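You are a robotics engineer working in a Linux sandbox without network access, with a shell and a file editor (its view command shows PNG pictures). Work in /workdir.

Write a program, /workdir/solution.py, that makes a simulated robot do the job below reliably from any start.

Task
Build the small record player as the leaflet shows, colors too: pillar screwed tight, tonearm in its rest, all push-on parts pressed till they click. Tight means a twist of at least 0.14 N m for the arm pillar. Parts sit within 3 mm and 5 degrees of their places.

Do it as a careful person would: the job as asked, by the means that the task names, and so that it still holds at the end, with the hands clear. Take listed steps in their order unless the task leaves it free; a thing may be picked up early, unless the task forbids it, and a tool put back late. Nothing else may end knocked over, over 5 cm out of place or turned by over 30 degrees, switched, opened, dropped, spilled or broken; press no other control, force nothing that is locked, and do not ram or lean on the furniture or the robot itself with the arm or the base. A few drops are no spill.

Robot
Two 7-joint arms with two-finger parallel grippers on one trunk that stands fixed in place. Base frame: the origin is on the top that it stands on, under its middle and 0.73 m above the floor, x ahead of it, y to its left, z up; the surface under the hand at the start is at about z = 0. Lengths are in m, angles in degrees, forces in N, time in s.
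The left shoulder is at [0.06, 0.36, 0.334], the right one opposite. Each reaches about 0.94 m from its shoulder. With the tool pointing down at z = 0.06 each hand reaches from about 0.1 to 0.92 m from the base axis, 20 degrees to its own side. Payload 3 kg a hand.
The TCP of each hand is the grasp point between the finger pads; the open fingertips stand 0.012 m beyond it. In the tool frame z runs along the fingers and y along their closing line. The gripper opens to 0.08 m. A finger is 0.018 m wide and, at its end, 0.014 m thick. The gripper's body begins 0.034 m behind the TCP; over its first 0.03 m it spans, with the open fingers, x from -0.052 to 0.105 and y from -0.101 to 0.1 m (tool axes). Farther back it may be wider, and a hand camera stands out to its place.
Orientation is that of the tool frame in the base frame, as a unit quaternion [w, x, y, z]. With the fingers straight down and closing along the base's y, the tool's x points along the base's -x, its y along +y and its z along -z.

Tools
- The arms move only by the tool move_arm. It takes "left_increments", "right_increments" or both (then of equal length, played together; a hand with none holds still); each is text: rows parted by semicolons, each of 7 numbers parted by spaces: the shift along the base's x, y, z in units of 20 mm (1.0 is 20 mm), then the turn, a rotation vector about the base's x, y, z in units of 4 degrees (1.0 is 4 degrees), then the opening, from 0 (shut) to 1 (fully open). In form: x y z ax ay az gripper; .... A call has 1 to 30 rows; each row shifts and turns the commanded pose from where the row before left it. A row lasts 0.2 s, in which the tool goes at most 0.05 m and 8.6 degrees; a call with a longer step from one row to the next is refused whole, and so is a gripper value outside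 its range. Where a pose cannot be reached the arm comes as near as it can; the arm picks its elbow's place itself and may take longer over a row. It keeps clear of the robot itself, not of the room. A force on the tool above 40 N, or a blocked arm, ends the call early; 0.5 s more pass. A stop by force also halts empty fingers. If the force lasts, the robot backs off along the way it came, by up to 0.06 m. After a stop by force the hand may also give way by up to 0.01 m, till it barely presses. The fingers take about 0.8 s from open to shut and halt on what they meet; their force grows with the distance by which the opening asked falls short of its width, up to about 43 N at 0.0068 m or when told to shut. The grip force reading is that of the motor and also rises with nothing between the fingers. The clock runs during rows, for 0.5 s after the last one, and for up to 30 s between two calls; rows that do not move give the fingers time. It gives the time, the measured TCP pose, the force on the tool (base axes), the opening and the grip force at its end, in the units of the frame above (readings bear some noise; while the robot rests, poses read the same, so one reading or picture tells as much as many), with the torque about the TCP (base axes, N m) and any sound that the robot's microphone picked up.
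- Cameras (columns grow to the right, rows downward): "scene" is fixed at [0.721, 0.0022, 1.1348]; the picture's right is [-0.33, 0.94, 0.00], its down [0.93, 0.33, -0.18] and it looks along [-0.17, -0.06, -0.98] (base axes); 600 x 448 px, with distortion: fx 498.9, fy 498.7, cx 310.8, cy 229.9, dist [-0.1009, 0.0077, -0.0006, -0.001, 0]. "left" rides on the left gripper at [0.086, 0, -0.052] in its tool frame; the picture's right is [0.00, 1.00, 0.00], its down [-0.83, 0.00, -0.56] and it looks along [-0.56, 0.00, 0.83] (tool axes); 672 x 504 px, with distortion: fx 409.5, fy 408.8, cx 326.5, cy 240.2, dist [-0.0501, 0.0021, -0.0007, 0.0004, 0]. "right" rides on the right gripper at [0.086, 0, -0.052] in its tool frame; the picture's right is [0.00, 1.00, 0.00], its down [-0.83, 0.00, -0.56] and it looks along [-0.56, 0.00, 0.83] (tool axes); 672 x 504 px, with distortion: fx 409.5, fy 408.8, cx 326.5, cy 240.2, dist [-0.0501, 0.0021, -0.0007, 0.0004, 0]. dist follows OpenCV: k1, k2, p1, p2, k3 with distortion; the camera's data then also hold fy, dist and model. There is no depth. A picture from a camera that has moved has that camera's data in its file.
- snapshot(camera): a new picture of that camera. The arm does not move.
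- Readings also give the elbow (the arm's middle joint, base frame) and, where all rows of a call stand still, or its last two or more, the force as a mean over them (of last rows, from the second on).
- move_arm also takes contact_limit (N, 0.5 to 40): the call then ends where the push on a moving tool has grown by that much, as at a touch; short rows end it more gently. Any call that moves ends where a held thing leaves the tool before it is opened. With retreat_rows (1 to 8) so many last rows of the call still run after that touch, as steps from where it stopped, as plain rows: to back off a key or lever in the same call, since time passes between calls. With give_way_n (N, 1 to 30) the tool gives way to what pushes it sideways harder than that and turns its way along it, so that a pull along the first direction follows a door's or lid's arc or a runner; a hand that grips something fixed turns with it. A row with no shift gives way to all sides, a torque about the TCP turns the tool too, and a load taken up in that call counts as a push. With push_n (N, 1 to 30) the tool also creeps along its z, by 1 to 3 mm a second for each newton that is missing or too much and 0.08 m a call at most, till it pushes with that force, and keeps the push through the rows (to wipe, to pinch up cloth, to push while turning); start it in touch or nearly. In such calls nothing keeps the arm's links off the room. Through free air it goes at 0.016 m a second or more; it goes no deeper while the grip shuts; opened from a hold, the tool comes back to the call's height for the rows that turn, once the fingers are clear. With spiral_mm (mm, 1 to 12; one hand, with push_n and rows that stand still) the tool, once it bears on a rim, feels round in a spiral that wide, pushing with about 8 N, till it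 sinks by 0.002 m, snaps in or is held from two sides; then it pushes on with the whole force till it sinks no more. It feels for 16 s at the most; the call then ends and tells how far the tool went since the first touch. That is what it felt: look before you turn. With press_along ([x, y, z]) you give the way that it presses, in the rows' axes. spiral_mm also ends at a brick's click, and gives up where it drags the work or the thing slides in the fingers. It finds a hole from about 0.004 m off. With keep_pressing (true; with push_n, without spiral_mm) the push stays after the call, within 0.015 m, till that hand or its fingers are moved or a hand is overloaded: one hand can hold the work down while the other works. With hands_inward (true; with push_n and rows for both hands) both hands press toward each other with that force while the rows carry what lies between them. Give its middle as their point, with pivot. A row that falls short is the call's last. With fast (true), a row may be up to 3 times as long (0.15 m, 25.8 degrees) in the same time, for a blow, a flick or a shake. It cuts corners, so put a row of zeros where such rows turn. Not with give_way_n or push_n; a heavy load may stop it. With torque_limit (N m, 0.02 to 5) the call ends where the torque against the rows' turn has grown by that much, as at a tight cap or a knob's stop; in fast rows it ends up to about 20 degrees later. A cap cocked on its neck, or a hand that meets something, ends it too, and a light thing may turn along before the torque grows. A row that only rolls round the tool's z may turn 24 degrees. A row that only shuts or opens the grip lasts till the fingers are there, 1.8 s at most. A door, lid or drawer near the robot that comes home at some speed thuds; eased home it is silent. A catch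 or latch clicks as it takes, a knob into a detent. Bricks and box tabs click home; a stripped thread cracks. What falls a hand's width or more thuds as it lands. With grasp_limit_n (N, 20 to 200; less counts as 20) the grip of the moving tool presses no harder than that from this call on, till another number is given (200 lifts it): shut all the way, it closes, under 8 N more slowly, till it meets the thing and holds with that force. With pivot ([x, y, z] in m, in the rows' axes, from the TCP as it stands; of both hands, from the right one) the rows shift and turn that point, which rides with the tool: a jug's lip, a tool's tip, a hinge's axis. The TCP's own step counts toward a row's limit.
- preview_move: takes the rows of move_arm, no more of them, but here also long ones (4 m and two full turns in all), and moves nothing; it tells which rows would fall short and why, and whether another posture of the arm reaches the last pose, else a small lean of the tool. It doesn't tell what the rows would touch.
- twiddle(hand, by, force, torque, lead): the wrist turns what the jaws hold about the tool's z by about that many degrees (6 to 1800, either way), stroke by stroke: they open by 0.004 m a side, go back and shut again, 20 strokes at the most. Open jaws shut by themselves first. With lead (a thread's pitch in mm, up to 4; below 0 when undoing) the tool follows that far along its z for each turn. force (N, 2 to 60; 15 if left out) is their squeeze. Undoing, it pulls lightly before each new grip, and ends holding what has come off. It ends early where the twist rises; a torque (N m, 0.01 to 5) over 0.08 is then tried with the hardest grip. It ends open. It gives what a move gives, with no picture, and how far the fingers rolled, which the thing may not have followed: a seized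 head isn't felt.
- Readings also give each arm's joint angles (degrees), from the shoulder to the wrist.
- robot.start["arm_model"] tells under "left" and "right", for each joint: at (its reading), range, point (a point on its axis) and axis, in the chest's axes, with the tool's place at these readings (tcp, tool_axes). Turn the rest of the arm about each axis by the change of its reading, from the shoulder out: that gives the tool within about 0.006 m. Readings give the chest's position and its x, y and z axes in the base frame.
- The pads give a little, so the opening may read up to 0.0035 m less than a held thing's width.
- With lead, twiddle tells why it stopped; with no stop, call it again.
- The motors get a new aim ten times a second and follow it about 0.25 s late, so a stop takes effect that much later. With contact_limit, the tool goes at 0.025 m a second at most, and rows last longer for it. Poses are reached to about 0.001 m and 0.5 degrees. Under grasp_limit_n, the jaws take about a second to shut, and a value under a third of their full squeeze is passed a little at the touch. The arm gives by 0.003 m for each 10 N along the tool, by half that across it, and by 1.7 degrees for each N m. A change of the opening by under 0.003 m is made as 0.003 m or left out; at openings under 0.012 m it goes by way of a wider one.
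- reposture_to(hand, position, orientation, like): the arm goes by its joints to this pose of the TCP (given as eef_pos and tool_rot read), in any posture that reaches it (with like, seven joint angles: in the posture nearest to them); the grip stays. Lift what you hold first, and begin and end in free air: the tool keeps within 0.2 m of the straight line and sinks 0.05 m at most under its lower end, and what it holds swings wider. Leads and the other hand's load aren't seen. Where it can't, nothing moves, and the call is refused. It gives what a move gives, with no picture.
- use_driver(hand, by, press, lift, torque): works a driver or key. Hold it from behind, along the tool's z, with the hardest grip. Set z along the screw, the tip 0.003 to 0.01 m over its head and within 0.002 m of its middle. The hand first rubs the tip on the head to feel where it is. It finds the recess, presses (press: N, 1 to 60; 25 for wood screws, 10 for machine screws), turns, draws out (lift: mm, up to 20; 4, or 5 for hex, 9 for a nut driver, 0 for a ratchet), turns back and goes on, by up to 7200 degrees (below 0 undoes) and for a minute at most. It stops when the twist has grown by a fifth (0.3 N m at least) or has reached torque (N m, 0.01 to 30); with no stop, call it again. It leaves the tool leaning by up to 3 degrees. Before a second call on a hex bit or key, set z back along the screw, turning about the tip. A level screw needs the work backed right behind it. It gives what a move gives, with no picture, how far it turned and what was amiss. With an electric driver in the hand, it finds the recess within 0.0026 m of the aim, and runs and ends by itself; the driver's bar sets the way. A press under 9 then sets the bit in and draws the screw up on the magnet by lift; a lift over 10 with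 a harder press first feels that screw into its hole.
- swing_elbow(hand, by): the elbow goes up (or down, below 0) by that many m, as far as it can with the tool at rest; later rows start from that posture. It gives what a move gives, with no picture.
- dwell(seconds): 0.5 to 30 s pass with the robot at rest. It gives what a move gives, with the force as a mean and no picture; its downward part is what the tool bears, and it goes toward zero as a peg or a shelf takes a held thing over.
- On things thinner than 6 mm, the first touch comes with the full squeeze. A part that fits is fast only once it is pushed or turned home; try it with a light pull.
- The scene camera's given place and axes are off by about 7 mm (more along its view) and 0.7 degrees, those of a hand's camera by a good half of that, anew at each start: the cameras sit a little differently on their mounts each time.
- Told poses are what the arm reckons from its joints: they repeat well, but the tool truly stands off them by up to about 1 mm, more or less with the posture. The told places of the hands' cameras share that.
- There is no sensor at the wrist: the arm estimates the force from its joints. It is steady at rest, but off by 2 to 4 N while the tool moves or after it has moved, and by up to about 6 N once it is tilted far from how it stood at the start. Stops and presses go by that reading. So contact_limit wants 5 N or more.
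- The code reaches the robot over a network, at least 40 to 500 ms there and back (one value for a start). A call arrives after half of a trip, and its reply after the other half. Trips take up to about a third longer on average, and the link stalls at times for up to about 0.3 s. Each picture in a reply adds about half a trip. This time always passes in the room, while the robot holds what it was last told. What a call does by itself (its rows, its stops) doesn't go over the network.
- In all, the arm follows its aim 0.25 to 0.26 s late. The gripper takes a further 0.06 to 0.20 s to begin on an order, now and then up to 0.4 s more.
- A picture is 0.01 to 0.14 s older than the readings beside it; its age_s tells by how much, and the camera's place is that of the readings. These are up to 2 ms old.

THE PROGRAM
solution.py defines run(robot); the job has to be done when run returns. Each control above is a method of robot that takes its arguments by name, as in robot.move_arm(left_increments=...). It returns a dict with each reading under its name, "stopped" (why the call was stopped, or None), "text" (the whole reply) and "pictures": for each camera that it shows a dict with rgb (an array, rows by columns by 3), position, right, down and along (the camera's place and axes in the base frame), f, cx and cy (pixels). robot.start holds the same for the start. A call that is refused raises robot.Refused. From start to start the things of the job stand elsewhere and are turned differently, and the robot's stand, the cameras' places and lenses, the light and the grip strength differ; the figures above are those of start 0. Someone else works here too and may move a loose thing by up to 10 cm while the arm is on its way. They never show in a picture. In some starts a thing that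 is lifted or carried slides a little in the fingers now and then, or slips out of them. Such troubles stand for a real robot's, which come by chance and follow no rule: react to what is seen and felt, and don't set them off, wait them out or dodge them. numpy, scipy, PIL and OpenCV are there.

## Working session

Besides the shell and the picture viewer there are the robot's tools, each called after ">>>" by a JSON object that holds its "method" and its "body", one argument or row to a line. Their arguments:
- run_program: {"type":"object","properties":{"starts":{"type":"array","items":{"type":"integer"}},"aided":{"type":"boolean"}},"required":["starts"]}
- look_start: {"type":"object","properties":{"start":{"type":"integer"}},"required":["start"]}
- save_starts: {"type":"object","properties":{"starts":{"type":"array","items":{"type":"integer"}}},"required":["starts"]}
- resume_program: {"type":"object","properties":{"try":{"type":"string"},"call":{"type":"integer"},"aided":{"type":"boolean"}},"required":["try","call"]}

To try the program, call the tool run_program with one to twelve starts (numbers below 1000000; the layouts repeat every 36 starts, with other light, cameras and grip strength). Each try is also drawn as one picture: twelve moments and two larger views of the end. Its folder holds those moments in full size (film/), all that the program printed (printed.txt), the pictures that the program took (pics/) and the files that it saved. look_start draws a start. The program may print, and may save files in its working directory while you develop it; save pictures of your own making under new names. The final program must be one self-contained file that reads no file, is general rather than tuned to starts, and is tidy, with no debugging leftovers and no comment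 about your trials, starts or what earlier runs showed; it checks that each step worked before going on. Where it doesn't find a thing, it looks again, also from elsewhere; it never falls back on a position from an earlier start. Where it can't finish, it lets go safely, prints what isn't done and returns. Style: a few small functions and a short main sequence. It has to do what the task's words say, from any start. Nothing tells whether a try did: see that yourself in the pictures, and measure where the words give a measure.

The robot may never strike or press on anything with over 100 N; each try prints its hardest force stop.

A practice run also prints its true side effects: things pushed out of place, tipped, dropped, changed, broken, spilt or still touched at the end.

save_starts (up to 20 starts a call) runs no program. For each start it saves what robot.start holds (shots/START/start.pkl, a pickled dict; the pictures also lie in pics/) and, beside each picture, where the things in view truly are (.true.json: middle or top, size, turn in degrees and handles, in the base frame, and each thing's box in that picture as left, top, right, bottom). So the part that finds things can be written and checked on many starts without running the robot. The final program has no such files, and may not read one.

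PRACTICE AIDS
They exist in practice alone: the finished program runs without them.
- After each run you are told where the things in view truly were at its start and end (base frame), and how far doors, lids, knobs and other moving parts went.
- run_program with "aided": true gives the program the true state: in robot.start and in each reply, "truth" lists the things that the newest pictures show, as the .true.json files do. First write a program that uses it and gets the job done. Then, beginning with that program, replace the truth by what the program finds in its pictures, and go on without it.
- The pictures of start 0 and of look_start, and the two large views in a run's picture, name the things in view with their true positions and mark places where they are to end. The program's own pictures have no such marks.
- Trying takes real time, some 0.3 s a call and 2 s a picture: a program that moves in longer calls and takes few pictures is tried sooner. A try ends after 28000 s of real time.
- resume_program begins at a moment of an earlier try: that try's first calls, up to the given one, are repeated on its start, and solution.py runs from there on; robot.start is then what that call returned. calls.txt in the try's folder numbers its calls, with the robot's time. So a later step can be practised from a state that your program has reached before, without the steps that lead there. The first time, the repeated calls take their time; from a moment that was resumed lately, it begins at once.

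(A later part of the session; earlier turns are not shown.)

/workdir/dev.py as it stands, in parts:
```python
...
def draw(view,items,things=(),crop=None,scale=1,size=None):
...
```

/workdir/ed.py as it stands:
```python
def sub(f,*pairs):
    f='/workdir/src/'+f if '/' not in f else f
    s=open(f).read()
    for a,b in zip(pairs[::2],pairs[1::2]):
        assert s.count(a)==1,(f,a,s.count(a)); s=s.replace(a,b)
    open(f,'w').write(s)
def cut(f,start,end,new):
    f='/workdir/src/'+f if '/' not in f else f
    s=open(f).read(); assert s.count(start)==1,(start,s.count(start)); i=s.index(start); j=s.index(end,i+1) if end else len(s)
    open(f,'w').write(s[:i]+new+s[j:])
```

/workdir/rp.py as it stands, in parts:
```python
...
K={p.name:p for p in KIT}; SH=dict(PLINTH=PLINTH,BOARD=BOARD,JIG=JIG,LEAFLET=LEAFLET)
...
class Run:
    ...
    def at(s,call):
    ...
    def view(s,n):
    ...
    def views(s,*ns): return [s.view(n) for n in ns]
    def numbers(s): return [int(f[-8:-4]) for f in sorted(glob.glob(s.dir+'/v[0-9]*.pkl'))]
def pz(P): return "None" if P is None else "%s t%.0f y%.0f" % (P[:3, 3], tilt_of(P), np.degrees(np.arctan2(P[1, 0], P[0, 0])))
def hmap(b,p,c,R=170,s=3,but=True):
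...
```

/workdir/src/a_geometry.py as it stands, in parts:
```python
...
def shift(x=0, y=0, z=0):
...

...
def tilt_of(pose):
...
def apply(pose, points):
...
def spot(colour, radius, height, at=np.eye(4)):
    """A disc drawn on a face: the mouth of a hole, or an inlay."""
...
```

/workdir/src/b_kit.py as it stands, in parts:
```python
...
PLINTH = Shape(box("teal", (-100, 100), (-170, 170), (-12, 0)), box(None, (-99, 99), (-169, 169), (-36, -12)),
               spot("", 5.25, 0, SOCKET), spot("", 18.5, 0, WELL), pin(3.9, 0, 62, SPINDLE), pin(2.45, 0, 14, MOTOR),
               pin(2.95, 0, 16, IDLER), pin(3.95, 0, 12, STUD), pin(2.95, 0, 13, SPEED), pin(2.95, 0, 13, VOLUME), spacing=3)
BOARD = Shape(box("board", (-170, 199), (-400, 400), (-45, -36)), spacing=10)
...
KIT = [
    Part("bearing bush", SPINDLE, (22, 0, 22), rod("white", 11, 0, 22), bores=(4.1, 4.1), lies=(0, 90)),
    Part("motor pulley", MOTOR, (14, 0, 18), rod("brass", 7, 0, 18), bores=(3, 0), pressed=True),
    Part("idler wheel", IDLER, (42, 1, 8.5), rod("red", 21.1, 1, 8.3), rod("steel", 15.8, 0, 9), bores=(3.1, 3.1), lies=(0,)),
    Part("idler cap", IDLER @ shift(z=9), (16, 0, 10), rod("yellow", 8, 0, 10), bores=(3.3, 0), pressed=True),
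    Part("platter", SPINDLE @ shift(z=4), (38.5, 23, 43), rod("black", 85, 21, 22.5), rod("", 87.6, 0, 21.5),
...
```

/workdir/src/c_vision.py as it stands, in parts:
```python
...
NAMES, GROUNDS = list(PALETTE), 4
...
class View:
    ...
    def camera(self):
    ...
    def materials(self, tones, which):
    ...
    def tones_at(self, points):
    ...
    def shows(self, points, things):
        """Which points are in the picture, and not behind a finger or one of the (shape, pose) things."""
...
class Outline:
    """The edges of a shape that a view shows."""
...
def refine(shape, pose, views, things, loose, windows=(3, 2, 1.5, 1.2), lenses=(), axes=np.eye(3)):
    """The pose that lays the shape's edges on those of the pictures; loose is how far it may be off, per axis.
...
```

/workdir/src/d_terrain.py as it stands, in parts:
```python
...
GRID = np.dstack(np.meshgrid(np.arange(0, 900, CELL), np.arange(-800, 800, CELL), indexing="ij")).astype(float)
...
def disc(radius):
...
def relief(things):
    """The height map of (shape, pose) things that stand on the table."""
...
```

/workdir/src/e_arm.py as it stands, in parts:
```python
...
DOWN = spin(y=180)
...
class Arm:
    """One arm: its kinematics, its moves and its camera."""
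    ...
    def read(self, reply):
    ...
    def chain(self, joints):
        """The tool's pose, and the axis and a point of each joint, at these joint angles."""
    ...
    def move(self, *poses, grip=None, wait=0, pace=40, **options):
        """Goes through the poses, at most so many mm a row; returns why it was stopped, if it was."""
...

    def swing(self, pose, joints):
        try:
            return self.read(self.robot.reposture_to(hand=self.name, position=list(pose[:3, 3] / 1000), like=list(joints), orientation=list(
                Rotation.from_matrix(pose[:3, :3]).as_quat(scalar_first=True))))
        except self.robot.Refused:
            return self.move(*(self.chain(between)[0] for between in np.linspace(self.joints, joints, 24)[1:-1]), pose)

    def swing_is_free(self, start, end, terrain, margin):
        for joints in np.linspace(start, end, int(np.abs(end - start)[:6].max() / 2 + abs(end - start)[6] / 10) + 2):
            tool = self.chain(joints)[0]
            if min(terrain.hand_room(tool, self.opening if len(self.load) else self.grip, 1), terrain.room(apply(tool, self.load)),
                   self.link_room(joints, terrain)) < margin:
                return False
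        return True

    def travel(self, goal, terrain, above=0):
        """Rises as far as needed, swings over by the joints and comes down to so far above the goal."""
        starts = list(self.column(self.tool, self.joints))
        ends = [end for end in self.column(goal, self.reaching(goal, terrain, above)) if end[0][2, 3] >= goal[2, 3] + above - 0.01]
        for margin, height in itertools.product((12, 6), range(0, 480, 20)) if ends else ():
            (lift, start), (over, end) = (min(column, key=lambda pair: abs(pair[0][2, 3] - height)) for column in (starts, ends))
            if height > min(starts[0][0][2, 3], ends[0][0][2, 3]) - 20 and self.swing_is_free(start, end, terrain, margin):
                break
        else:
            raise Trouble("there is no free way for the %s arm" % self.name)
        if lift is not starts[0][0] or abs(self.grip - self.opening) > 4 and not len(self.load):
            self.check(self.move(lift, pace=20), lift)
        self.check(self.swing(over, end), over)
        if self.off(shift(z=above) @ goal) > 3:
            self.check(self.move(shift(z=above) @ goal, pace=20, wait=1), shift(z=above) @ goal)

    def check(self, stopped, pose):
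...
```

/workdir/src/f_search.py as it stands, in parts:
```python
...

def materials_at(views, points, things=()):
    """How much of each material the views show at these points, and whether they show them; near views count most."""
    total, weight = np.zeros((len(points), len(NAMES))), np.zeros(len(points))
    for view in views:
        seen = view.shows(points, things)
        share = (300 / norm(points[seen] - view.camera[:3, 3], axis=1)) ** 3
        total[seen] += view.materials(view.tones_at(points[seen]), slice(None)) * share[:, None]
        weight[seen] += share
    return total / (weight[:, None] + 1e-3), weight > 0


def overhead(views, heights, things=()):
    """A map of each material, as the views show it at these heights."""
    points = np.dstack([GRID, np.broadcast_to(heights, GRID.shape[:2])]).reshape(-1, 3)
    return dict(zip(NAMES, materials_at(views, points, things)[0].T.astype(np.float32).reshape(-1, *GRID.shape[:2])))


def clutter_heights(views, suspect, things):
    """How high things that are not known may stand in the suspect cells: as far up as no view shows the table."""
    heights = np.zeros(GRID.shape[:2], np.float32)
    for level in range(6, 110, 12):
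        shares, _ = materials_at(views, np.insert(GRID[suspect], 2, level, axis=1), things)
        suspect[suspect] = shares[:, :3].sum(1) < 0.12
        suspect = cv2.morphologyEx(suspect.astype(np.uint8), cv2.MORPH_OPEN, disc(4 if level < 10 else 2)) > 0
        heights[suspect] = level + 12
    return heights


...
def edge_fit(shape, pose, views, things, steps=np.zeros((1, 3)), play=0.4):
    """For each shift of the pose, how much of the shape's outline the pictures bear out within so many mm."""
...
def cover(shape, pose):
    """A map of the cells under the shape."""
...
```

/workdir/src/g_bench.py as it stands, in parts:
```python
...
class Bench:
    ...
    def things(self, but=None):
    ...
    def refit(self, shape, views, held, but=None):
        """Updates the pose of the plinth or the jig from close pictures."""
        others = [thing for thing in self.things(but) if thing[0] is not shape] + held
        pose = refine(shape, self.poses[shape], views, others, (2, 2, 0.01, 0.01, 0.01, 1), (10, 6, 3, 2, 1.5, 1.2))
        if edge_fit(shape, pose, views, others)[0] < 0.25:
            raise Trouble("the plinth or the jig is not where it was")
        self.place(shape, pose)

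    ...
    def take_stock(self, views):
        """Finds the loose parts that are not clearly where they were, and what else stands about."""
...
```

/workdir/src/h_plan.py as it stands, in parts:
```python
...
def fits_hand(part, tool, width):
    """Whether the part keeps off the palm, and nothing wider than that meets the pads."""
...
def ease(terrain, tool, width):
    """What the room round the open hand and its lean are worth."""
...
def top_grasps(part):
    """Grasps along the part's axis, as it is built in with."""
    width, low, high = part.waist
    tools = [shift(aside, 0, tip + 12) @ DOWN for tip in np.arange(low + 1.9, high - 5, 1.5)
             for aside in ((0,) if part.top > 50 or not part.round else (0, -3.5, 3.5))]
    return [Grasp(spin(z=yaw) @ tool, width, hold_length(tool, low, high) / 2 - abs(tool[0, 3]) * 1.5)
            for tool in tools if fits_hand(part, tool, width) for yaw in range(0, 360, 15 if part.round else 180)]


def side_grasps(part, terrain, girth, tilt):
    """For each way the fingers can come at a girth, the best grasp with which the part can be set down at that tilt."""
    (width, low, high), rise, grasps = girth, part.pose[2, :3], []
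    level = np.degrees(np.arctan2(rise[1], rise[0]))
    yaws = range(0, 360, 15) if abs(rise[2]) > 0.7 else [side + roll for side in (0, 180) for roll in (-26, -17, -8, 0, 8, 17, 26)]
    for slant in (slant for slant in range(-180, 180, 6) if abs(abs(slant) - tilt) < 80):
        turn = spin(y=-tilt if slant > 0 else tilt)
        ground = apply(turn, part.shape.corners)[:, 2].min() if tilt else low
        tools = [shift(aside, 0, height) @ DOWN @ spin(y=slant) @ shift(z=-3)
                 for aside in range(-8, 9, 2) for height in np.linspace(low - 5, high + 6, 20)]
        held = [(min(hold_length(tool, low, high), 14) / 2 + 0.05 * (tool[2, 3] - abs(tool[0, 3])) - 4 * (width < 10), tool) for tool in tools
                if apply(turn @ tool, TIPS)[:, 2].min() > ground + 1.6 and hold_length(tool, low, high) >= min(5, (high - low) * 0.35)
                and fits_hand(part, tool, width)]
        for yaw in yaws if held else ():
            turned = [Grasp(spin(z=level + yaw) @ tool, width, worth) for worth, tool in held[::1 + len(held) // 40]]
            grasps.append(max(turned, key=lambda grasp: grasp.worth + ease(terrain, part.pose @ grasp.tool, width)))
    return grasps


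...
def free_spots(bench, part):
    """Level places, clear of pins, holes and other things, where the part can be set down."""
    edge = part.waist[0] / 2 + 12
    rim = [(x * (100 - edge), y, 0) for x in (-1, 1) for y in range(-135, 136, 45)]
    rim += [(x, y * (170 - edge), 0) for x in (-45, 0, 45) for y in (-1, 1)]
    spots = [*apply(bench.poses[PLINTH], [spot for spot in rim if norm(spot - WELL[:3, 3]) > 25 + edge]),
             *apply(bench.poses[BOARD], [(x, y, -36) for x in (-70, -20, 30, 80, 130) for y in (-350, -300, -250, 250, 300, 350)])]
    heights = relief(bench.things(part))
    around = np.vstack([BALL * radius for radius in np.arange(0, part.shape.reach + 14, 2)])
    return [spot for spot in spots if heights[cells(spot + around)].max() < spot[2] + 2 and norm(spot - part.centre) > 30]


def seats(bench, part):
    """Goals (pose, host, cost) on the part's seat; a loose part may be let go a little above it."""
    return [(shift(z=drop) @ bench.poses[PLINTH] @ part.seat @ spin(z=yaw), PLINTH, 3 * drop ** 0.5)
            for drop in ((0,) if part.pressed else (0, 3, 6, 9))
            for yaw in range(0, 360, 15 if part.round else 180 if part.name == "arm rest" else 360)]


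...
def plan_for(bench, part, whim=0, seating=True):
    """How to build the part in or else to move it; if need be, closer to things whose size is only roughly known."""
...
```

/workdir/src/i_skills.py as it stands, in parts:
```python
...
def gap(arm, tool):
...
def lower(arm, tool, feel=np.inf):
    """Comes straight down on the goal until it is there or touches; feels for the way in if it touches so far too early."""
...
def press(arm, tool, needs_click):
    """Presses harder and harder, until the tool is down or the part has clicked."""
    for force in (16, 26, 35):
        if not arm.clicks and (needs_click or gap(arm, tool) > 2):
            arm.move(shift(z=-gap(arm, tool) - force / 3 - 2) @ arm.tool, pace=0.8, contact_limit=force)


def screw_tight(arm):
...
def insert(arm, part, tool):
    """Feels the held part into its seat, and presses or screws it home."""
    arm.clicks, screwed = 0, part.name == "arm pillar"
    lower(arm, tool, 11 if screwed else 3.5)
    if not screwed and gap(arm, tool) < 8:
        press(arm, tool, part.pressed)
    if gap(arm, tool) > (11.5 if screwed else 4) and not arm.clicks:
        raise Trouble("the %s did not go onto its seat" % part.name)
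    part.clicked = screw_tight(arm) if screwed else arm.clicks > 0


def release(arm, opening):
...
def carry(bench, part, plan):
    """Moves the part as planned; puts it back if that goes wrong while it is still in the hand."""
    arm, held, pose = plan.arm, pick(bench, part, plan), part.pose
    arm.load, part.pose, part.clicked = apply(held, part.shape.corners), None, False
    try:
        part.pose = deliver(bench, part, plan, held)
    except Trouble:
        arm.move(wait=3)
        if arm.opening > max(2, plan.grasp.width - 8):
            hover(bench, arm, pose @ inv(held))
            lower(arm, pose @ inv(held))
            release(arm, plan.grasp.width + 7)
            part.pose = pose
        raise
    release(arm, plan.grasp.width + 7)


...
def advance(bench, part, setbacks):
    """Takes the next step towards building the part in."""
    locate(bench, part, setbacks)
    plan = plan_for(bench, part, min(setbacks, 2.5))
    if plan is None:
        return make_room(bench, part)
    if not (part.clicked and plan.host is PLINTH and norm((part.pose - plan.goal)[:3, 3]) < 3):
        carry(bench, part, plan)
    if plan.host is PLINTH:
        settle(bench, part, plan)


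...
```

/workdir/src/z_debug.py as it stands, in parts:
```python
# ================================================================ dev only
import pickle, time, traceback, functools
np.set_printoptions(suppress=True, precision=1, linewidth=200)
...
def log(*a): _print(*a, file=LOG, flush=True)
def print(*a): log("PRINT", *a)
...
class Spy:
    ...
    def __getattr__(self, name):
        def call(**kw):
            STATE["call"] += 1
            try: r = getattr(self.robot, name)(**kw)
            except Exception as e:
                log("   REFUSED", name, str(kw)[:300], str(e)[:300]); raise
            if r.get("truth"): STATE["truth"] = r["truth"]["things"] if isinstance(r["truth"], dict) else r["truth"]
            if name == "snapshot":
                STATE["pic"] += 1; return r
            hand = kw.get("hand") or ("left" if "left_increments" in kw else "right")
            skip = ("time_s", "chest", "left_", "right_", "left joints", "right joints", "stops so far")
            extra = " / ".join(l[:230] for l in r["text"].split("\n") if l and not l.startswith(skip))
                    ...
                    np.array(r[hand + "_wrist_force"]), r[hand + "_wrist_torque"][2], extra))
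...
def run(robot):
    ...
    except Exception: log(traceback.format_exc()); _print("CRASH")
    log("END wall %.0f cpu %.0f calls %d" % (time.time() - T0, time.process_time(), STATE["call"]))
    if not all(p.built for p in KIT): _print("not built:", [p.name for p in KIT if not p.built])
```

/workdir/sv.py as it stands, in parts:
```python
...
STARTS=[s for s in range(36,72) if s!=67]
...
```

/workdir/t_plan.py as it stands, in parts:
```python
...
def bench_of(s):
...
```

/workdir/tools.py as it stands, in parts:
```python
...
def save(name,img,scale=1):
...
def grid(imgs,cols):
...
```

```bash
cd /workdir && W=200 ./lg 015_start134 "tonearm" | head -34; W=200 ./lg 015_start134 "pulley" | head -30
```

```text
==== tonearm #613 wall 2361
PRINT Trying again: the tonearm is not where it was
locate fit 1.38 [454. 193.8 8.7] t0 y-1 TRUE d[0.2 0. 0.8] t0 y89.0
plan_for left step lean 6>6 room 6,22 worth 5.8 grasp [-3.6 7.5 15.] goal [522. 166.4 45.4] t0 y-26
 #636 l move {'cl': 9} p[450.9 201.7 43.1] w33.0 F[-1.5 1.8 2.3] Tz0.12 row 6: CONTACT
PRINT Trying again: the hand met something on its way to the tonearm
locate fit 1.38 [453.7 194. 9.] t0 y-1 TRUE d[0.6 -0. 0.6] t0 y89.0
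plan_for left step lean 12>12 room 6,22 worth 4.6 grasp [2.8 6. 17.8] goal [627.3 338.6 9.4] t0 y-65
 #652 l move {'cl': 9} p[457.4 200. 35.2] w33.3 F[-1.2 1.8 0.5] Tz0.01 row 10: CONTACT
PRINT Trying again: the hand met something on its way to the tonearm
fitted_plinth 0.90 [515.5 0. 45.2] t0 y-0
fitted_plinth 0.89 [515.5 0. 45.2] t0 y-0
survey #693 plinth [515.5 0. 45.2] t0 y-0 missing [] weak [] (14s)
locate fit 1.39 [453.7 194.1 8.8] t0 y-1 TRUE d[0.6 -0.1 0.7] t0 y89.0
plan_for left step lean 0>0 room 6,12 worth 6.7 grasp [0.4 2. 15.1] goal [518.8 139.2 45.3] t0 y12
 #706 l move {'cl': 9} p[454. 195.6 42.5] w32.7 F[-1. 0.5 1.2] Tz-0.03 row 7: CONTACT
PRINT Trying again: the hand met something on its way to the tonearm
locate fit 1.37 [453. 194.2 9.] t0 y-1 TRUE d[0.3 -0.2 0.5] t0 y89.0
plan_for left step lean 18>18 room 12,22 worth 3.3 grasp [1.7 8.8 19.2] goal [613.5 321.9 9.4] t0 y41
 #722 l move {'cl': 9} p[455.2 202.8 34.1] w34.7 F[-1.4 1.3 3.3] Tz0.01 row 10: CONTACT
PRINT Trying again: the hand met something on its way to the tonearm
locate fit 1.30 [454.4 193.5 8.8] t0 y-2 TRUE d[1.9 0.6 0.7] t0 y89.0
plan_for left step lean 0>0 room 12,22 worth 5.3 grasp [-0. 2. 17.9] goal [608.8 321.7 9.4] t0 y-31
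 #738 l move {'cl': 9} p[454.2 195.7 42.1] w34.7 F[-0.9 1.1 1.] Tz-0.09 row 7: CONTACT
PRINT Trying again: the hand met something on its way to the tonearm
fitted_plinth 0.91 [515.5 -0. 45.3] t0 y-0
fitted_plinth 0.90 [515.5 -0. 45.3] t0 y-0
survey #779 plinth [515.5 -0. 45.3] t0 y-0 missing [] weak [] (13s)
locate fit 1.38 [455.1 193.6 8.9] t0 y-2 TRUE d[1.1 0.5 0.6] t0 y89.0
plan_for left step lean 0>0 room 12,22 worth 5.1 grasp [0.7 6. 17.9] goal [628.9 310.6 9.4] t0 y67
 #792 l move {'cl': 9} p[455.3 199.4 42.2] w35.3 F[-1.1 2.6 1.4] Tz0.07 row 7: CONTACT
PRINT Trying again: the hand met something on its way to the tonearm
locate fit 1.39 [454.8 193.7 9.] t0 y-2 TRUE d[0.4 0.5 0.5] t0 y89.0
plan_for left step lean 0>0 room 6,22 worth 7.0 grasp [2.7 7.5 13.6] goal [603.5 307.4 9.4] t0 y-10
==== motor pulley #71 wall 399
PRINT Trying again: the motor pulley is not where it was
fitted_plinth 0.88 [515.4 0.1 45.4] t0 y-0
fitted_plinth 0.88 [515.4 0.1 45.4] t0 y-0
survey #121 plinth [515.4 0.1 45.4] t0 y-0 missing [] weak [] (59s)
PRINT Trying again: the motor pulley is not where it was
fitted_plinth 0.88 [515.4 -0. 45.3] t0 y-0
fitted_plinth 0.88 [515.4 -0. 45.3] t0 y-0
survey #170 plinth [515.4 -0. 45.3] t0 y-0 missing [] weak [] (24s)
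PRINT Trying again: the motor pulley is not where it was
fitted_plinth 0.88 [515.6 0.1 45.4] t0 y-0
fitted_plinth 0.88 [515.6 0.1 45.4] t0 y-0
survey #219 plinth [515.6 0.1 45.4] t0 y-0 missing [] weak [] (42s)
locate fit 0.87 [650.1 -433.1 8.4] t90 y3 TRUE d[-0.2 0.4 0.6] t90 y97.0
plan_for right step lean 0>0 room 0,2 worth -7.6 grasp [-8.5 -3.6 12.5] goal [443.6 45.2 52.4] t90 y-90
 #233 r move {'cl': 9} p[637.5 -431.2 44.3] w29.4 F[0.5 0.5 1.6] Tz0.00 row 4: CONTACT
PRINT Trying again: the hand met something on its way to the motor pulley
locate fit 0.83 [650. -433.7 9.1] t90 y-14 TRUE d[-0.1 0.9 -0.1] t90 y98.0
plan_for right step lean 14>12 room 0,22 worth 4.8 grasp [-8.8 -1.2 20.] goal [443.6 0.2 52.3] t90 y90
 #249 r move {'cl': 9} p[628.3 -433.6 41.3] w21.1 F[0.8 2.1 1.4] Tz0.06 row 8: CONTACT
PRINT Trying again: the hand met something on its way to the motor pulley
locate fit 0.87 [632. -435.3 8.3] t90 y14 TRUE d[0. -0.5 0.7] t90 y98.0
plan_for right step lean 0>0 room 2,12 worth -7.6 grasp [-8.5 3.5 5.4] goal [443.6 -44.8 52.4] t90 y-90
 #265 r move {'cl': 9} p[637.7 -431.7 17.2] w31.4 F[0.6 0.8 1.9] Tz-0.03 
 #266 r move p[637.6 -431.7 17.1] w20.5 F[0.9 1. 0.9] Tz0.04 
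seen_in_hand v267 change [-3.4 -0.3 0.6][-1. -1. -2.4] fit 0.85 TRUE d[0.1 -0.1 0.8] t90 y98.0
seen_in_hand v271 change [-0.1 -0.1 0.2][-0. -0.1 -1.] fit 0.97 TRUE d[2.4 -1.7 0.7] t90 y-87.0
slide 0.15
 #273 r move {'cl': 7} p[438.2 -47.9 60.8] w20.5 F[0.9 -0.4 1.6] Tz0.05 
locate fit 1.18 [425.7 -45. 52.] t90 y-54 TRUE d[0.4 0.1 -0.] t90 y-87.0
```

```bash
cd /workdir && W=190 ./lg 015_start140 "arm rest" | head -36; W=190 ./lg 015_start110 "arm rest" | head -14
```

```text
==== arm rest #333 wall 1399
locate fit 1.09 [412.2 340.9 7.2] t87 y-47 TRUE d[0.7 -0.3 0.2] t87 y-40.0
plan_for right step lean 0>3 room 12,22 worth -5.9 grasp [-3.7 15.7 54.5] goal [465.4 -55. 54.8] t90 y-90
 #354 r move {'cl': 9} p[383.4 294.9 23.1] w26.3 F[0.5 -0.2 1.5] Tz0.07 
 #355 r move p[383.4 294.9 23.1] w0.0 F[0.5 -0.2 1.5] Tz0.07 
PRINT Trying again: the fingers did not get the arm rest
PRINT Trying again: the arm rest is not where it was
locate fit 0.93 [357.1 379.7 7.8] t90 y-155 TRUE d[0.5 -0.7 -0.] t90 y16.0
plan_for right step lean 20>20 room 0,22 worth -4.9 grasp [-10. -0.4 49.5] goal [566.5 34.8 52.8] t90 y-90
 #388 r move {'cl': 9} p[370.3 331.4 18.7] w25.9 F[1.8 0. 2.5] Tz0.21 
 #389 r move p[370.4 331.5 18.8] w18.1 F[1.9 0. 2.7] Tz0.20 
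seen_in_hand v390 change [-0.2 0.1 -1.2][-0. -0.6 -0.2] fit 0.86 TRUE d[0.6 -0.2 0.1] t90 y16.0
seen_in_hand v394 change [-1.1 -0.1 0.4][-0. -0.3 0.2] fit 1.12 TRUE d[0.3 -0.6 -0.7] t90 y90.0
slide 0.12
 #396 r move {'cl': 7} p[616.4 35.1 64.6] w18.1 F[1. -0.7 0.9] Tz-0.04 
locate fit 1.16 [566.8 35.7 52.7] t90 y-88 TRUE d[0.2 -0.4 0.2] t90 y92.0
plan_for left step lean 48>42 room 12,0 worth 7.0 grasp [-7.9 -1.2 33.3] goal [397. 219. 10.7] t0 y-60
 #412 l move {'cl': 9} p[599.9 36.6 59.8] w31.1 F[-2.6 1.3 1.2] Tz0.04 
 #413 l move p[599.9 36.6 59.8] w14.8 F[-2.5 1.1 1.] Tz0.03 
seen_in_hand v414 change [-1.1 -0. -0.1][0. -1. 0.] fit 1.15 TRUE d[0.6 -0.3 0.] t90 y91.0
seen_in_hand v418 change [-0.5 0. 0.4][0. -0.1 0.] fit 1.23 TRUE d[0. -0.4 -0.7] t0 y30.0
slide 0.10
refit 1 [-0.4 0.3 0.][-0. -0. -0.4]
 #420 l move {'cl': 7} p[392.3 224.7 55.] w14.8 F[-2.1 2.6 -0.4] Tz-0.04 row 7: CONTACT
 #421 l move {'push_n': 10, 'spiral_mm': 4} p[390.9 225.2 43.4] w14.8 F[1. 2. -0.6] Tz-0.11 went: [-0.0018, -0.0001, 0.0] / row 10: it sank and bears again, or is held from two sides
locate fit 0.99 [395.1 219.4 10.8] t0 y-60 TRUE d[0. -0.4 0.2] t0 y29.0
plan_for left FINAL lean 0>0 room 22,2 worth 7.5 grasp [0. 0. 51.9] goal [535.9 -44.1 33.] t0 y-0
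 #437 l move {'cl': 9} p[395.1 219.1 62.8] w34.4 F[-0.9 2.4 0.6] Tz0.01 
 #438 l move p[395.2 219.3 62.9] w18.1 F[-0.7 2.3 1.9] Tz-0.02 
seen_in_hand v439 change [-0.6 0.1 -0.2][-0.1 0.2 1.7] fit 0.92 TRUE d[0.5 -0.6 -0.1] t1 y29.0
seen_in_hand v443 change [-0.3 0.1 0.2][-0.1 -0.1 -0.2] fit 0.88 TRUE d[-0.6 -0.3 -0.] t1 y90.0
slide 0.07
refit 1 [0.2 0.4 0.][-0. -0. 0.]
insert to [536.3 -43.7 85.1]
 #445 l move {'cl': 7} p[536.9 -43.9 85.9] w18.1 F[-2.6 2.8 2.2] Tz0.12 
 #446 l move {'cl': 16} p[538.1 -44.2 86.2] w18.1 F[-3. 2. 2.8] Tz0.08 row 11: CONTACT
==== arm rest #277 wall 1095
locate fit 1.15 [442.8 315. 17.1] t90 y31 TRUE d[-0.4 -0. -0.1] t90 y-149.0
plan_for left step lean 0>0 room 4,22 worth -2.9 grasp [-6.2 -5.7 53.3] goal [465.5 90.1 52.8] t90 y90
 #291 l move {'cl': 9} p[420.2 363.6 24.4] w35.7 F[-0.1 0.2 2.3] Tz0.12 
 #292 l move p[424.5 365.8 25.9] w7.0 F[9.1 6.4 1.2] Tz0.08 
PRINT Trying again: the fingers did not get the arm rest
locate fit 1.16 [462.8 326.3 16.9] t90 y-120 TRUE d[-0.9 0.2 0.2] t90 y-121.0
plan_for left step lean 31>60 room 0,6 worth 4.9 grasp [-10.6 -0. 32.6] goal [397.5 318.4 10.7] t0 y180
 #309 l move {'cl': 9} p[435.7 345.3 27.7] w22.7 F[-2.3 0.6 5.2] Tz0.20 
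 #310 l move p[436.2 344.8 27.3] w15.0 F[-1.2 0.7 3.7] Tz0.12 
seen_in_hand v311 change [-0.8 0.4 -0.4][0.1 -0.7 -0.9] fit 0.88 TRUE d[-0.4 0.3 0.2] t90 y-121.0
seen_in_hand v315 change [-0.6 -0.2 0.8][0. 0.9 0.6] fit 1.16 TRUE d[-0.4 0.1 0.7] t0 y-84.0
slide 0.28
refit 1 [-1.2 1.1 0.][0. -0. 0.]
```

```bash
cd /workdir
W=200 ./lg 015_start140 | grep -B9 -A8 "plinth or the jig"; W=200 ./lg 015_start121 | grep -B7 -A8 "left the tool" | head -24
```

```text
==== platter #239 wall 1125
locate fit 1.57 [439.3 -397. 8.8] t0 y-12 TRUE d[-0.3 -0. 0.1] t0 y90.0
plan_for right FINAL lean 0>0 room 22,6 worth 8.5 grasp [0. 0. 36.9] goal [515.8 -172.3 49.1] t0 y-15
 #252 r move {'cl': 9} p[439.2 -397.3 45.5] w54.0 F[0.4 0.7 2.3] Tz0.00 
 #253 r move p[439.1 -397. 45.5] w37.0 F[-0.3 1.1 1.2] Tz0.28 
seen_in_hand v254 change [-0.3 0. -0.2][-0. -0.2 0.] fit 1.38 TRUE d[-0.6 0.6 -0.] t0 y90.0
seen_in_hand v258 change [0.2 -0. -0.2][0. -0.1 0.] fit 1.35 TRUE d[-0.5 0.5 -0.2] t0 y90.0
slide 0.14
 #264 r move {'cl': 7} p[439.3 -396.3 45.3] w36.6 F[0.8 0.6 -3.1] Tz-0.10 
PRINT Trying again: the plinth or the jig is not where it was
locate fit 1.57 [439.1 -397. 8.7] t0 y-13 TRUE d[-0.1 0. 0.1] t0 y92.0
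plan_for right FINAL lean 0>0 room 22,12 worth 7.0 grasp [0. 0. 39.9] goal [515.8 -172.3 49.1] t0 y-45
 #282 r move {'cl': 9} p[439.4 -396.7 48.9] w53.6 F[-0.1 -0.5 1.8] Tz0.19 
 #283 r move p[439.1 -396.6 48.9] w37.7 F[-1. -0.6 2.7] Tz0.14 
seen_in_hand v284 change [-1.4 -0. -0.4][0. -0.4 0.] fit 1.45 TRUE d[-0.3 0.1 0.4] t0 y92.0
seen_in_hand v288 change [-0. 0. -0.][-0.1 0.1 -0.] fit 1.52 TRUE d[0.1 -0.1 0.5] t0 y60.0
slide 0.11
refit 1 [-0.2 0.6 0.][-0. 0. -0.1]
seat_error fit 1.26 [0.1 0.4 -0.9][1.3 -0.4 -0.1] TRUE d[0.4 0.4 -0.1] t0 y-147.0
==== idler wheel #156 wall 727
locate fit 1.48 [655.7 -303.1 8.8] t0 y6 TRUE d[0.3 0.1 0.7] t0 y144.0
plan_for right FINAL lean 0>0 room 22,8 worth 2.2 grasp [0. 0. 14.9] goal [454.1 -71.9 45.2] t0 y-0
 #171 r move {'cl': 9} p[655.8 -302.9 23.6] w57.0 F[0.9 0. 1.5] Tz0.05 
 #172 r move p[655.8 -302.8 23.6] w40.8 F[0.9 0.2 1.5] Tz0.05 
seen_in_hand v173 change [-0.3 0. -0.2][-0. -0.6 0.] fit 1.46 TRUE d[0.7 -0.2 0.4] t0 y144.0
 #174 r move p[655.9 -303.2 144.] w19.5 F[1.2 2. -1.7] Tz-0.03 heard: thud / row 6: the held thing left the tool
 #175 r move p[656. -303.2 143.9] w0.0 F[1.2 2.1 -1.6] Tz-0.03 
PRINT Trying again: the right arm did not get where it was sent: row 6: the held thing left the tool
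fitted_plinth 0.87 [515.9 0.5 45.2] t0 y-0
fitted_plinth 0.87 [515.9 0.5 45.2] t0 y-0
survey #216 plinth [515.9 0.5 45.2] t0 y-0 missing [] weak [] (51s)
locate fit 1.46 [655. -302.5 8.9] t0 y10 TRUE d[0. 0.5 0.6] t0 y169.0
plan_for right FINAL lean 0>0 room 22,8 worth 2.2 grasp [0. 0. 14.9] goal [454.3 -71.6 45.2] t0 y15
 #230 r move {'cl': 9} p[655.3 -302.8 23.4] w57.4 F[0.1 -0.5 -1.4] Tz0.20 
 #231 r move p[655.3 -302.9 23.4] w40.6 F[0.2 -0.4 -1.3] Tz0.21 
seen_in_hand v232 change [-1.2 0. -0.][-0.1 -0.8 -0.] fit 1.33 TRUE d[0.3 -0.7 0.7] t0 y169.0
```

```bash
cd /workdir && export OMP_NUM_THREADS=1 OPENBLAS_NUM_THREADS=1 && sed -n 1,40p dev.py | cut -c1-220; grep -A12 "==== motor" runs/015_start134/log.txt | grep tour | head -2; grep -B1 "locate fit 0.8" runs/015_start134/log.txt | grep tour
```

```text
import glob
exec(''.join(open(f).read() for f in sorted(glob.glob('/workdir/src/[a-y]_*.py'))))
from tools import pk, rep, save, grid, load, truth, ruled, warp, plinth as true_plinth
def draw(view,items,things=(),crop=None,scale=1,size=None):
    im=view.picture['rgb']; o=np.zeros(2)
    if crop is not None:
        c=view.project(np.array(crop[0],float)); r=int(crop[1]*view.picture['f']/norm(view.camera[:3,3]-crop[0]))
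        o=np.round(c)-r; im=cv2.getRectSubPix(im,(2*r+1,2*r+1),tuple(np.round(c).astype(float))); scale=size/(2*r+1)
    im=cv2.resize(im,(size,size) if crop is not None else None,fx=scale,fy=scale,interpolation=cv2.INTER_CUBIC)
    im=(255*(im/255.)**0.75).astype(np.uint8)
    for shape,pose in items:
        for p in Outline(shape,pose,view,things).pixels:
            q=(p-o+0.5)*scale-0.5; cv2.circle(im,(int(q[0]*8),int(q[1]*8)),6,(255,0,255),-1,cv2.LINE_AA,3)
    return im
tour [75, 77, 79, 81] (0s)
tour [90, 92, 94, 96] (0s)
tour [222, 224, 226, 228] (0s)
tour [238, 240, 242, 244] (0s)
tour [254, 256, 258, 260] (0s)
tour [524, 526, 528, 530] (0s)
```

```bash
cd /workdir && export OMP_NUM_THREADS=1 OPENBLAS_NUM_THREADS=1 && rm -f tmp/*.png && cat > t1.py <<'E'
from rp import *
R=Run('015_start134'); b=R.at(229); p=K['motor pulley']; V=R.views(222,224,226,228)
print(pz(p.pose),[ (t['centre'],t['yaw'],t['tilt']) for t in V[0].truth if 'pulley' in t['name']])
ims=[draw(v,[(p.shape,p.pose)],b.things(p),crop=(p.centre,45),size=330) for v in V]
ims+=[cv2.resize(hmap(b,p,p.centre,R=82,s=4),(330,330))]
V=R.views(75,77,79)
ims+=[draw(v,[],(),crop=(p.centre,70),size=330) for v in V]
save(grid(ims,4),'a')
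E
python t1.py; ls tmp/*.png
```

```text
[ 650.07 -433.14    8.36] t90 y3 [([0.641, -0.434, 0.009], 97.0, 90)]Traceback (most recent call last):
  File "/workdir/t1.py", line 8, in <module>
    save(grid(ims,4),'a')
    ~~~~^^^^^^^^^^^^^^^^^
  File "/workdir/tools.py", line 12, in save
    Image.fromarray(img).save('/workdir/tmp/'+name)
    ~~~~~~~~~~~~~~~^^^^^
    arr = obj.__array_interface__
          ^^^^^^^^^^^^^^^^^^^^^^^
AttributeError: 'str' object has no attribute '__array_interface__'
ls: cannot access 'tmp/*.png': No such file or directory
```

```bash
cd /workdir && export OMP_NUM_THREADS=1 OPENBLAS_NUM_THREADS=1 && sed -i "s/save(grid(ims,4),'a')/save('a.png',grid(ims,4))/" t1.py && python t1.py
```

```text
[ 650.07 -433.14    8.36] t90 y3 [([0.641, -0.434, 0.009], 97.0, 90)]
```

View /workdir/tmp/a.png

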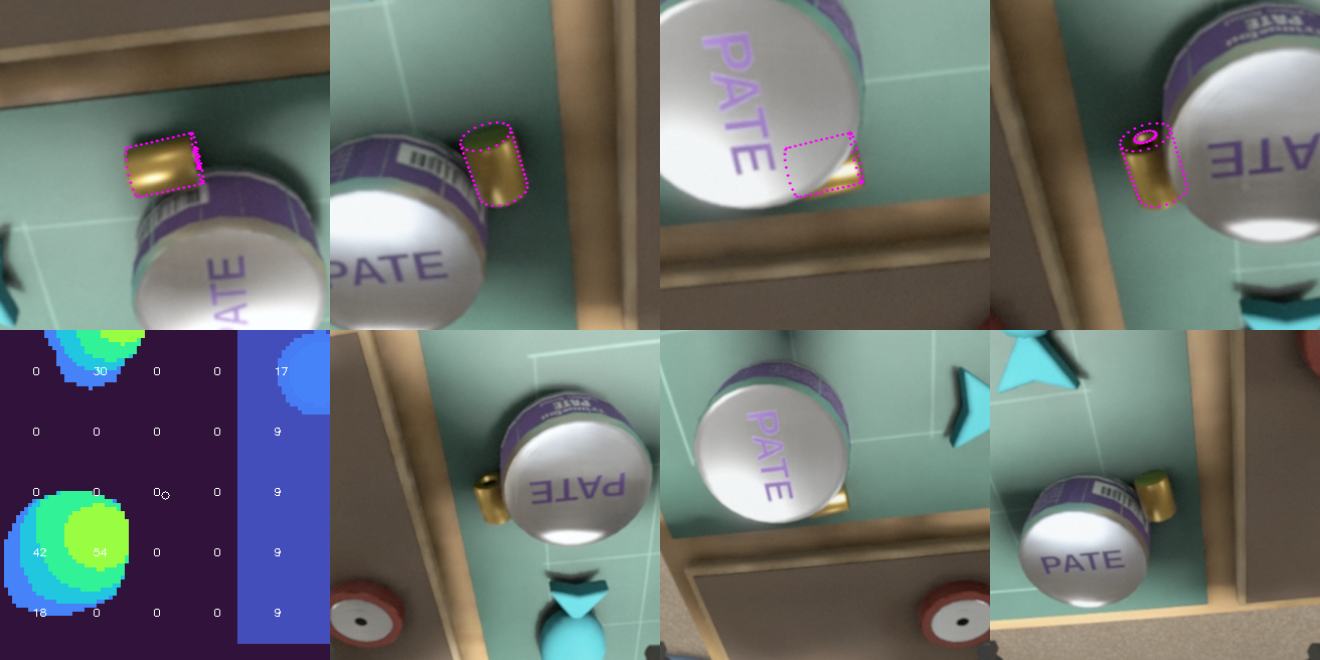

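```bash
cd /workdir && export OMP_NUM_THREADS=1 OPENBLAS_NUM_THREADS=1 && cp -r src src_ctx6 && cat > e1.py <<'E'
from ed import *
cut('src/e_arm.py','    def swing(self, pose, joints):','    def swing_is_free(','''    def legs(self, start, end):
        """Splits a swing into legs so straight that the robot takes each as it is, rather than a way of its own."""
        places = np.array([self.chain(joints)[0][:3, 3] for joints in np.linspace(start, end, 9)])
        if norm(places - np.linspace(*places[::8], 9), axis=1).max() < 90 and places[:, 2].min() > places[::8, 2].min() - 25:
            return [(start, end)]
        return self.legs(start, (start + end) / 2) + self.legs((start + end) / 2, end)

    def swing(self, start, end, pose):
        try:
            return self.read(self.robot.reposture_to(hand=self.name, position=list(pose[:3, 3] / 1000), like=list(end), orientation=list(
                Rotation.from_matrix(pose[:3, :3]).as_quat(scalar_first=True))))
        except self.robot.Refused:
            return self.move(*(self.chain(joints)[0] for joints in np.linspace(start, end, 16)[1:-1]), pose)

''')
sub('src/e_arm.py','''        self.check(self.swing(over, end), over)
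''','''        for before, after in self.legs(start, end):
            pose = over if after is end else self.chain(after)[0]
            self.check(self.swing(before, after, pose), pose)
''')
sub('src/h_plan.py','''    """Grasps along the part's axis, as it is built in with."""
    width, low, high = part.waist
    tools = [shift(aside, 0, tip + 12) @ DOWN for tip in np.arange(low + 1.9, high - 5, 1.5)
''','''    """Grasps along the part's axis, as it is built in with; the fingertips stay well above what it is pressed onto."""
    width, low, high = part.waist
    lowest = low + (min(4.9, (high - low) * 0.35) if part.pressed else 1.9)
    tools = [shift(aside, 0, tip + 12) @ DOWN for tip in np.arange(lowest, high - 4.5, 1.5)
''','''            grasps.append(max(turned, key=lambda grasp: grasp.worth + ease(terrain, part.pose @ grasp.tool, width)))
    return grasps
''','''            grasps.append(max(turned, key=lambda grasp: grasp.worth + ease(terrain, part.pose @ grasp.tool, width)))
    return [grasp for grasp in grasps if part.round or fits_hand(part, grasp.tool, width)]
''')
sub('src/i_skills.py','''        if not arm.clicks and (needs_click or gap(arm, tool) > 2):''','''        if not arm.clicks and gap(arm, tool) > (-2 if needs_click else 2):''',
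'''    arm.clicks, screwed = 0, part.name == "arm pillar"
    lower(arm, tool, 11''','''    screwed = part.name == "arm pillar"
    lower(arm, tool, 11''',
'''    part.clicked = screw_tight(arm) if screwed else arm.clicks > 0
''','''    part.clicked = screwed and screw_tight(arm)
''','''    arm.load, part.pose, part.clicked = apply(held, part.shape.corners), None, False
''','''    arm.load, arm.clicks, part.pose, part.clicked = apply(held, part.shape.corners), 0, None, False
''','''        raise
    release(arm, plan.grasp.width + 7)
''','''        raise
    release(arm, plan.grasp.width + 7)
    part.clicked |= arm.clicks > 0
''')
E
python e1.py && cat > t1.py <<'E'
from rp import *
R=Run('015_start140'); b=R.at(258); p=K['platter']; v=R.view(258)
pose=v.tool@inv(shift(0,0,36.9)@DOWN); others=[t for t in b.things(p) if t[0] is not PLINTH]+[(p.shape,pose)]
P=b.poses[PLINTH]; o=Outline(PLINTH,P,v,others); print(o.weight.sum(),edge_fit(PLINTH,P,[v],others))
Q=refine(PLINTH,P,[v],others,(2,2,.01,.01,.01,1),(10,6,3,2,1.5,1.2)); print(pz(inv(P)@Q),edge_fit(PLINTH,Q,[v],others))
save('a.png',draw(v,[(PLINTH,P)],others))
R=Run('015_start134'); b=R.at(706); p=K['tonearm']
t=time.time(); plan=plan_for(b,p); print(plan and (plan.arm.name,plan.grasp.tool,plan.grasp.width,plan.grasp.worth,pz(plan.goal)),time.time()-t)
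E
python t1.py
```

```text
0.0 [0.]
[ 0. -0.  0.] t0 y0 [0.]
('left', array([[ -0.5 ,   0.87,   0.  , -34.5 ],
       [  0.87,   0.5 ,   0.  ,   4.33],
       [ -0.  ,   0.  ,  -1.  ,  21.67],
       [  0.  ,   0.  ,   0.  ,   1.  ]]), np.float64(5.770779649686524), np.float64(-1.5551570284170935), '[517.99 150.34  45.32] t0 y-3') 4.021965503692627
```

View /workdir/tmp/a.png

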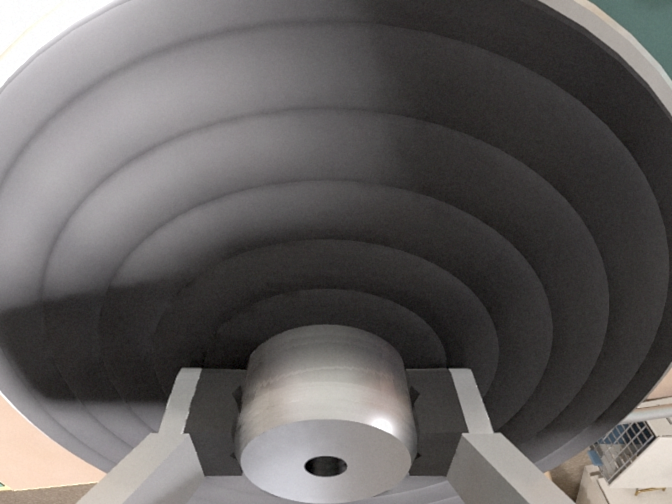

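```bash
cd /workdir && export OMP_NUM_THREADS=1 OPENBLAS_NUM_THREADS=1 && cat > e1.py <<'E'
from ed import *
sub('src/g_bench.py','''        """Updates the pose of the plinth or the jig from close pictures."""
        others = [thing for thing in self.things(but) if thing[0] is not shape] + held
''','''        """Updates the pose of the plinth or the jig from close pictures, if they show enough of it."""
        others = [thing for thing in self.things(but) if thing[0] is not shape] + held
        if sum(Outline(shape, self.poses[shape], view, others).weight.sum() for view in views) < 80:
            return
''')
cut('src/h_plan.py','    heights = relief(bench.things(part))\n','\n\ndef seats(','''    heights = np.maximum(relief(bench.things(part)), bench.clutter)
    return [spot for spot in spots if norm(spot - part.centre) > 30
            and norm(GRID[heights > spot[2] + 2] - spot[:2], axis=1).min() > part.shape.reach + 10]
''')
sub('src/z_debug.py','''            skip = (''','''            if name == "reposture_to" and np.abs(np.array(r[hand + "_joint angles"]) - kw["like"]).max() > 6:
                log("   #%d POSTURE asked %s got %s" % (STATE["call"], np.array(kw["like"]), np.array(r[hand + "_joint angles"])))
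            skip = (''','''log("   REFUSED", name, str(kw)[:300], str(e)[:300])''','''log("   REFUSED", name, np.array(kw.get("position", 0)) * 1000, str(e)[:200])''',
'''    log("END wall %.0f cpu %.0f calls %d" % (time.time() - T0, time.process_time(), STATE["call"]))''',
'''    log("END wall %.0f cpu %.0f calls %d rss %d" % (time.time() - T0, time.process_time(), STATE["call"], resource.getrusage(0).ru_maxrss / 1024))''',
'import pickle, time,','import resource, pickle, time,')
E
python e1.py && cat > t1.py <<'E'
import resource
rss=lambda t: print(t,resource.getrusage(0).ru_maxrss//1024)
import numpy,cv2,scipy.spatial; rss('libs')
from rp import *
rss('kit')
R=Run('015_start134'); b=R.at(38); V=R.views(*[n for n in R.numbers() if n<=38]); rss('views')
for p in KIT: p.pose=None
t=time.process_time(); b.take_stock(V); rss('stock'); print(time.process_time()-t)
b=R.at(706); p=K['tonearm']
t=time.time(); plan=plan_for(b,p); print(plan and (plan.arm.name,plan.grasp.tool[:3,3],plan.grasp.width,plan.grasp.worth,pz(plan.goal)),time.time()-t); rss('plan')
E
python t1.py; free -m
```

```text
libs 76
kit 171
views 314
stock 440
24.070776111
('right', array([-34.5 ,   4.33,  21.67]), np.float64(5.770779649686524), np.float64(-1.5551570284170952), '[ 409.59 -276.57    9.4 ] t0 y-33') 3.0797696113586426
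plan 440
               total        used        free      shared  buff/cache   available
Mem:            3984         380        3495          13         346        3604
Swap:              0           0           0
```

```bash
cd /workdir && export OMP_NUM_THREADS=1 OPENBLAS_NUM_THREADS=1 && cat > e1.py <<'E'
from ed import *
cut('src/f_search.py','def materials_at(','def clutter_heights(','''def materials_at(views, points, things=()):
    """How much of each material the views show at these points; near views count most."""
    total, weight = np.zeros((len(points), len(NAMES)), np.float32), np.zeros(len(points), np.float32)
    for view, some in itertools.product(views, np.array_split(np.arange(len(points)), 1 + len(points) // 30000)):
        seen = some[view.shows(points[some], things)]
        share = (300 / norm(points[seen] - view.camera[:3, 3], axis=1)) ** 3
        total[seen] += view.materials(view.tones_at(points[seen]), slice(None)) * share[:, None]
        weight[seen] += share
    return total / (weight[:, None] + 1e-3)


def overhead(views, heights, things=()):
    """A map of each material, as the views show it at these heights."""
    points = np.dstack([GRID, np.broadcast_to(heights, GRID.shape[:2])]).reshape(-1, 3)
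    return dict(zip(NAMES, materials_at(views, points, things).T.reshape(-1, *GRID.shape[:2])))


''')
sub('src/f_search.py','shares, _ = materials_at(','shares = materials_at(')
E
python e1.py; grep -n "materials_at" src/*.py *.py | grep -v "^solution\|^e1" | cut -c1-120; python t1.py
```

```text
src/f_search.py:8:def materials_at(views, points, things=()):
src/f_search.py:22:    return dict(zip(NAMES, materials_at(views, points, things).T.reshape(-1, *GRID.shape[:2])))
src/f_search.py:29:        shares = materials_at(views, np.insert(GRID[suspect], 2, level, axis=1), things)
libs 77
kit 172
views 316
stock 356
25.176242506999998
('right', array([-34.5 ,   4.33,  21.67]), np.float64(5.770779649686524), np.float64(-1.5551570284170952), '[ 409.59 -276.57    9.4 ] t0 y-33') 2.9724137783050537
plan 356
```

```bash
cd /workdir && export OMP_NUM_THREADS=1 OPENBLAS_NUM_THREADS=1 && cat > t_moved.py <<'E'
from t_plan import *
def one(s):
    rng=np.random.default_rng(s+int(os.environ.get('SEED',0))); b=bench_of(s); msg=''; n=0; T0=time.time()
    for p in KIT:
        if p.pose is None: continue
        H=np.maximum(relief(b.things(p)),cv2.erode(b.clutter,disc(3))); P0=p.pose
        for k in range(3 if p.name in('tonearm','arm rest','arm pillar','platter','motor pulley') else 1):
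            for _ in range(200):
                a=rng.uniform(0,6.28); r=rng.uniform(40,100); P=shift(r*np.cos(a),r*np.sin(a))@P0
                under=H[cv2.dilate(cover(p.shape,P).astype(np.uint8),disc(2))>0]; near=H[cv2.dilate(cover(p.shape,P).astype(np.uint8),disc(12))>0]
                if np.ptp(under)<1 and under.max()<12 and near.max()>under.max()+12 and P[0,3]<b.poses[BOARD][0,3]+190: break
            else: continue
            p.pose=shift(z=under.max()-apply(P,p.shape.corners)[:,2].min())@P; n+=1
            plan=plan_for(b,p)
            if plan is None:
                rel=inv(b.poses[PLINTH])@p.pose
                msg+=' [%s t%.0f at %d,%d axis %d]'%(p.name,tilt_of(p.pose),rel[0,3],rel[1,3],np.degrees(np.arctan2(*rel[1::-1,2 if 45<tilt_of(rel)<135 else 0])))
                pickle.dump((s,p.name,p.pose),open('tmp/none_%d_%s_%d.pkl'%(s,p.name.split()[-1],k),'wb'))
        p.built=True; p.pose=b.poses[PLINTH]@p.seat
    print(s,n,'%.0fs'%(time.time()-T0),msg,flush=True)
if __name__=='__main__':
    from multiprocessing import Pool
    with Pool(2) as p: p.map(one,[int(a) for a in sys.argv[1:]] or STARTS,1)
E
timeout 570 python t_moved.py 36 38 41 43 45 47 50 52 55 57 59 61
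```

```text
38 24 52s 
36 24 65s 
41 23 64s 
43 24 62s 
45 24 75s 
47 24 71s 
50 24 59s 
52 24 65s 
55 24 76s 
57 25 72s 
59 24 45s 
61 24 64s 
```

```bash
cd /workdir && export OMP_NUM_THREADS=1 OPENBLAS_NUM_THREADS=1 && sed -i 's/norm((part.pose - plan.goal)\[:3, 3\]) < 3)/norm((part.pose - plan.goal)[:3, 3]) < 10)/' src/i_skills.py && grep -h twid runs/015_start108/log.txt | cut -c1-420 && ./mk && python -c "import solution" ; rm -f log.txt
```

```text
   #455 l twid {'by': 1800, 'force': 15, 'torque': 0.22, 'lead': 2.5} p[410.1   5.8  71.9] w40.7 F[1.1 0.3 1.7] Tz0.11 fingers rolled: 970.0 / strokes: 6
   #456 l twid {'by': 1800, 'force': 15, 'torque': 0.22, 'lead': 2.5} p[409.6   5.6  71.5] w40.7 F[1.2 0.7 1.1] Tz-0.12 fingers rolled: 85.0 / strokes: 3 / stopped: the twist at the wrist rose to the torque asked for
1427 solution.py
```

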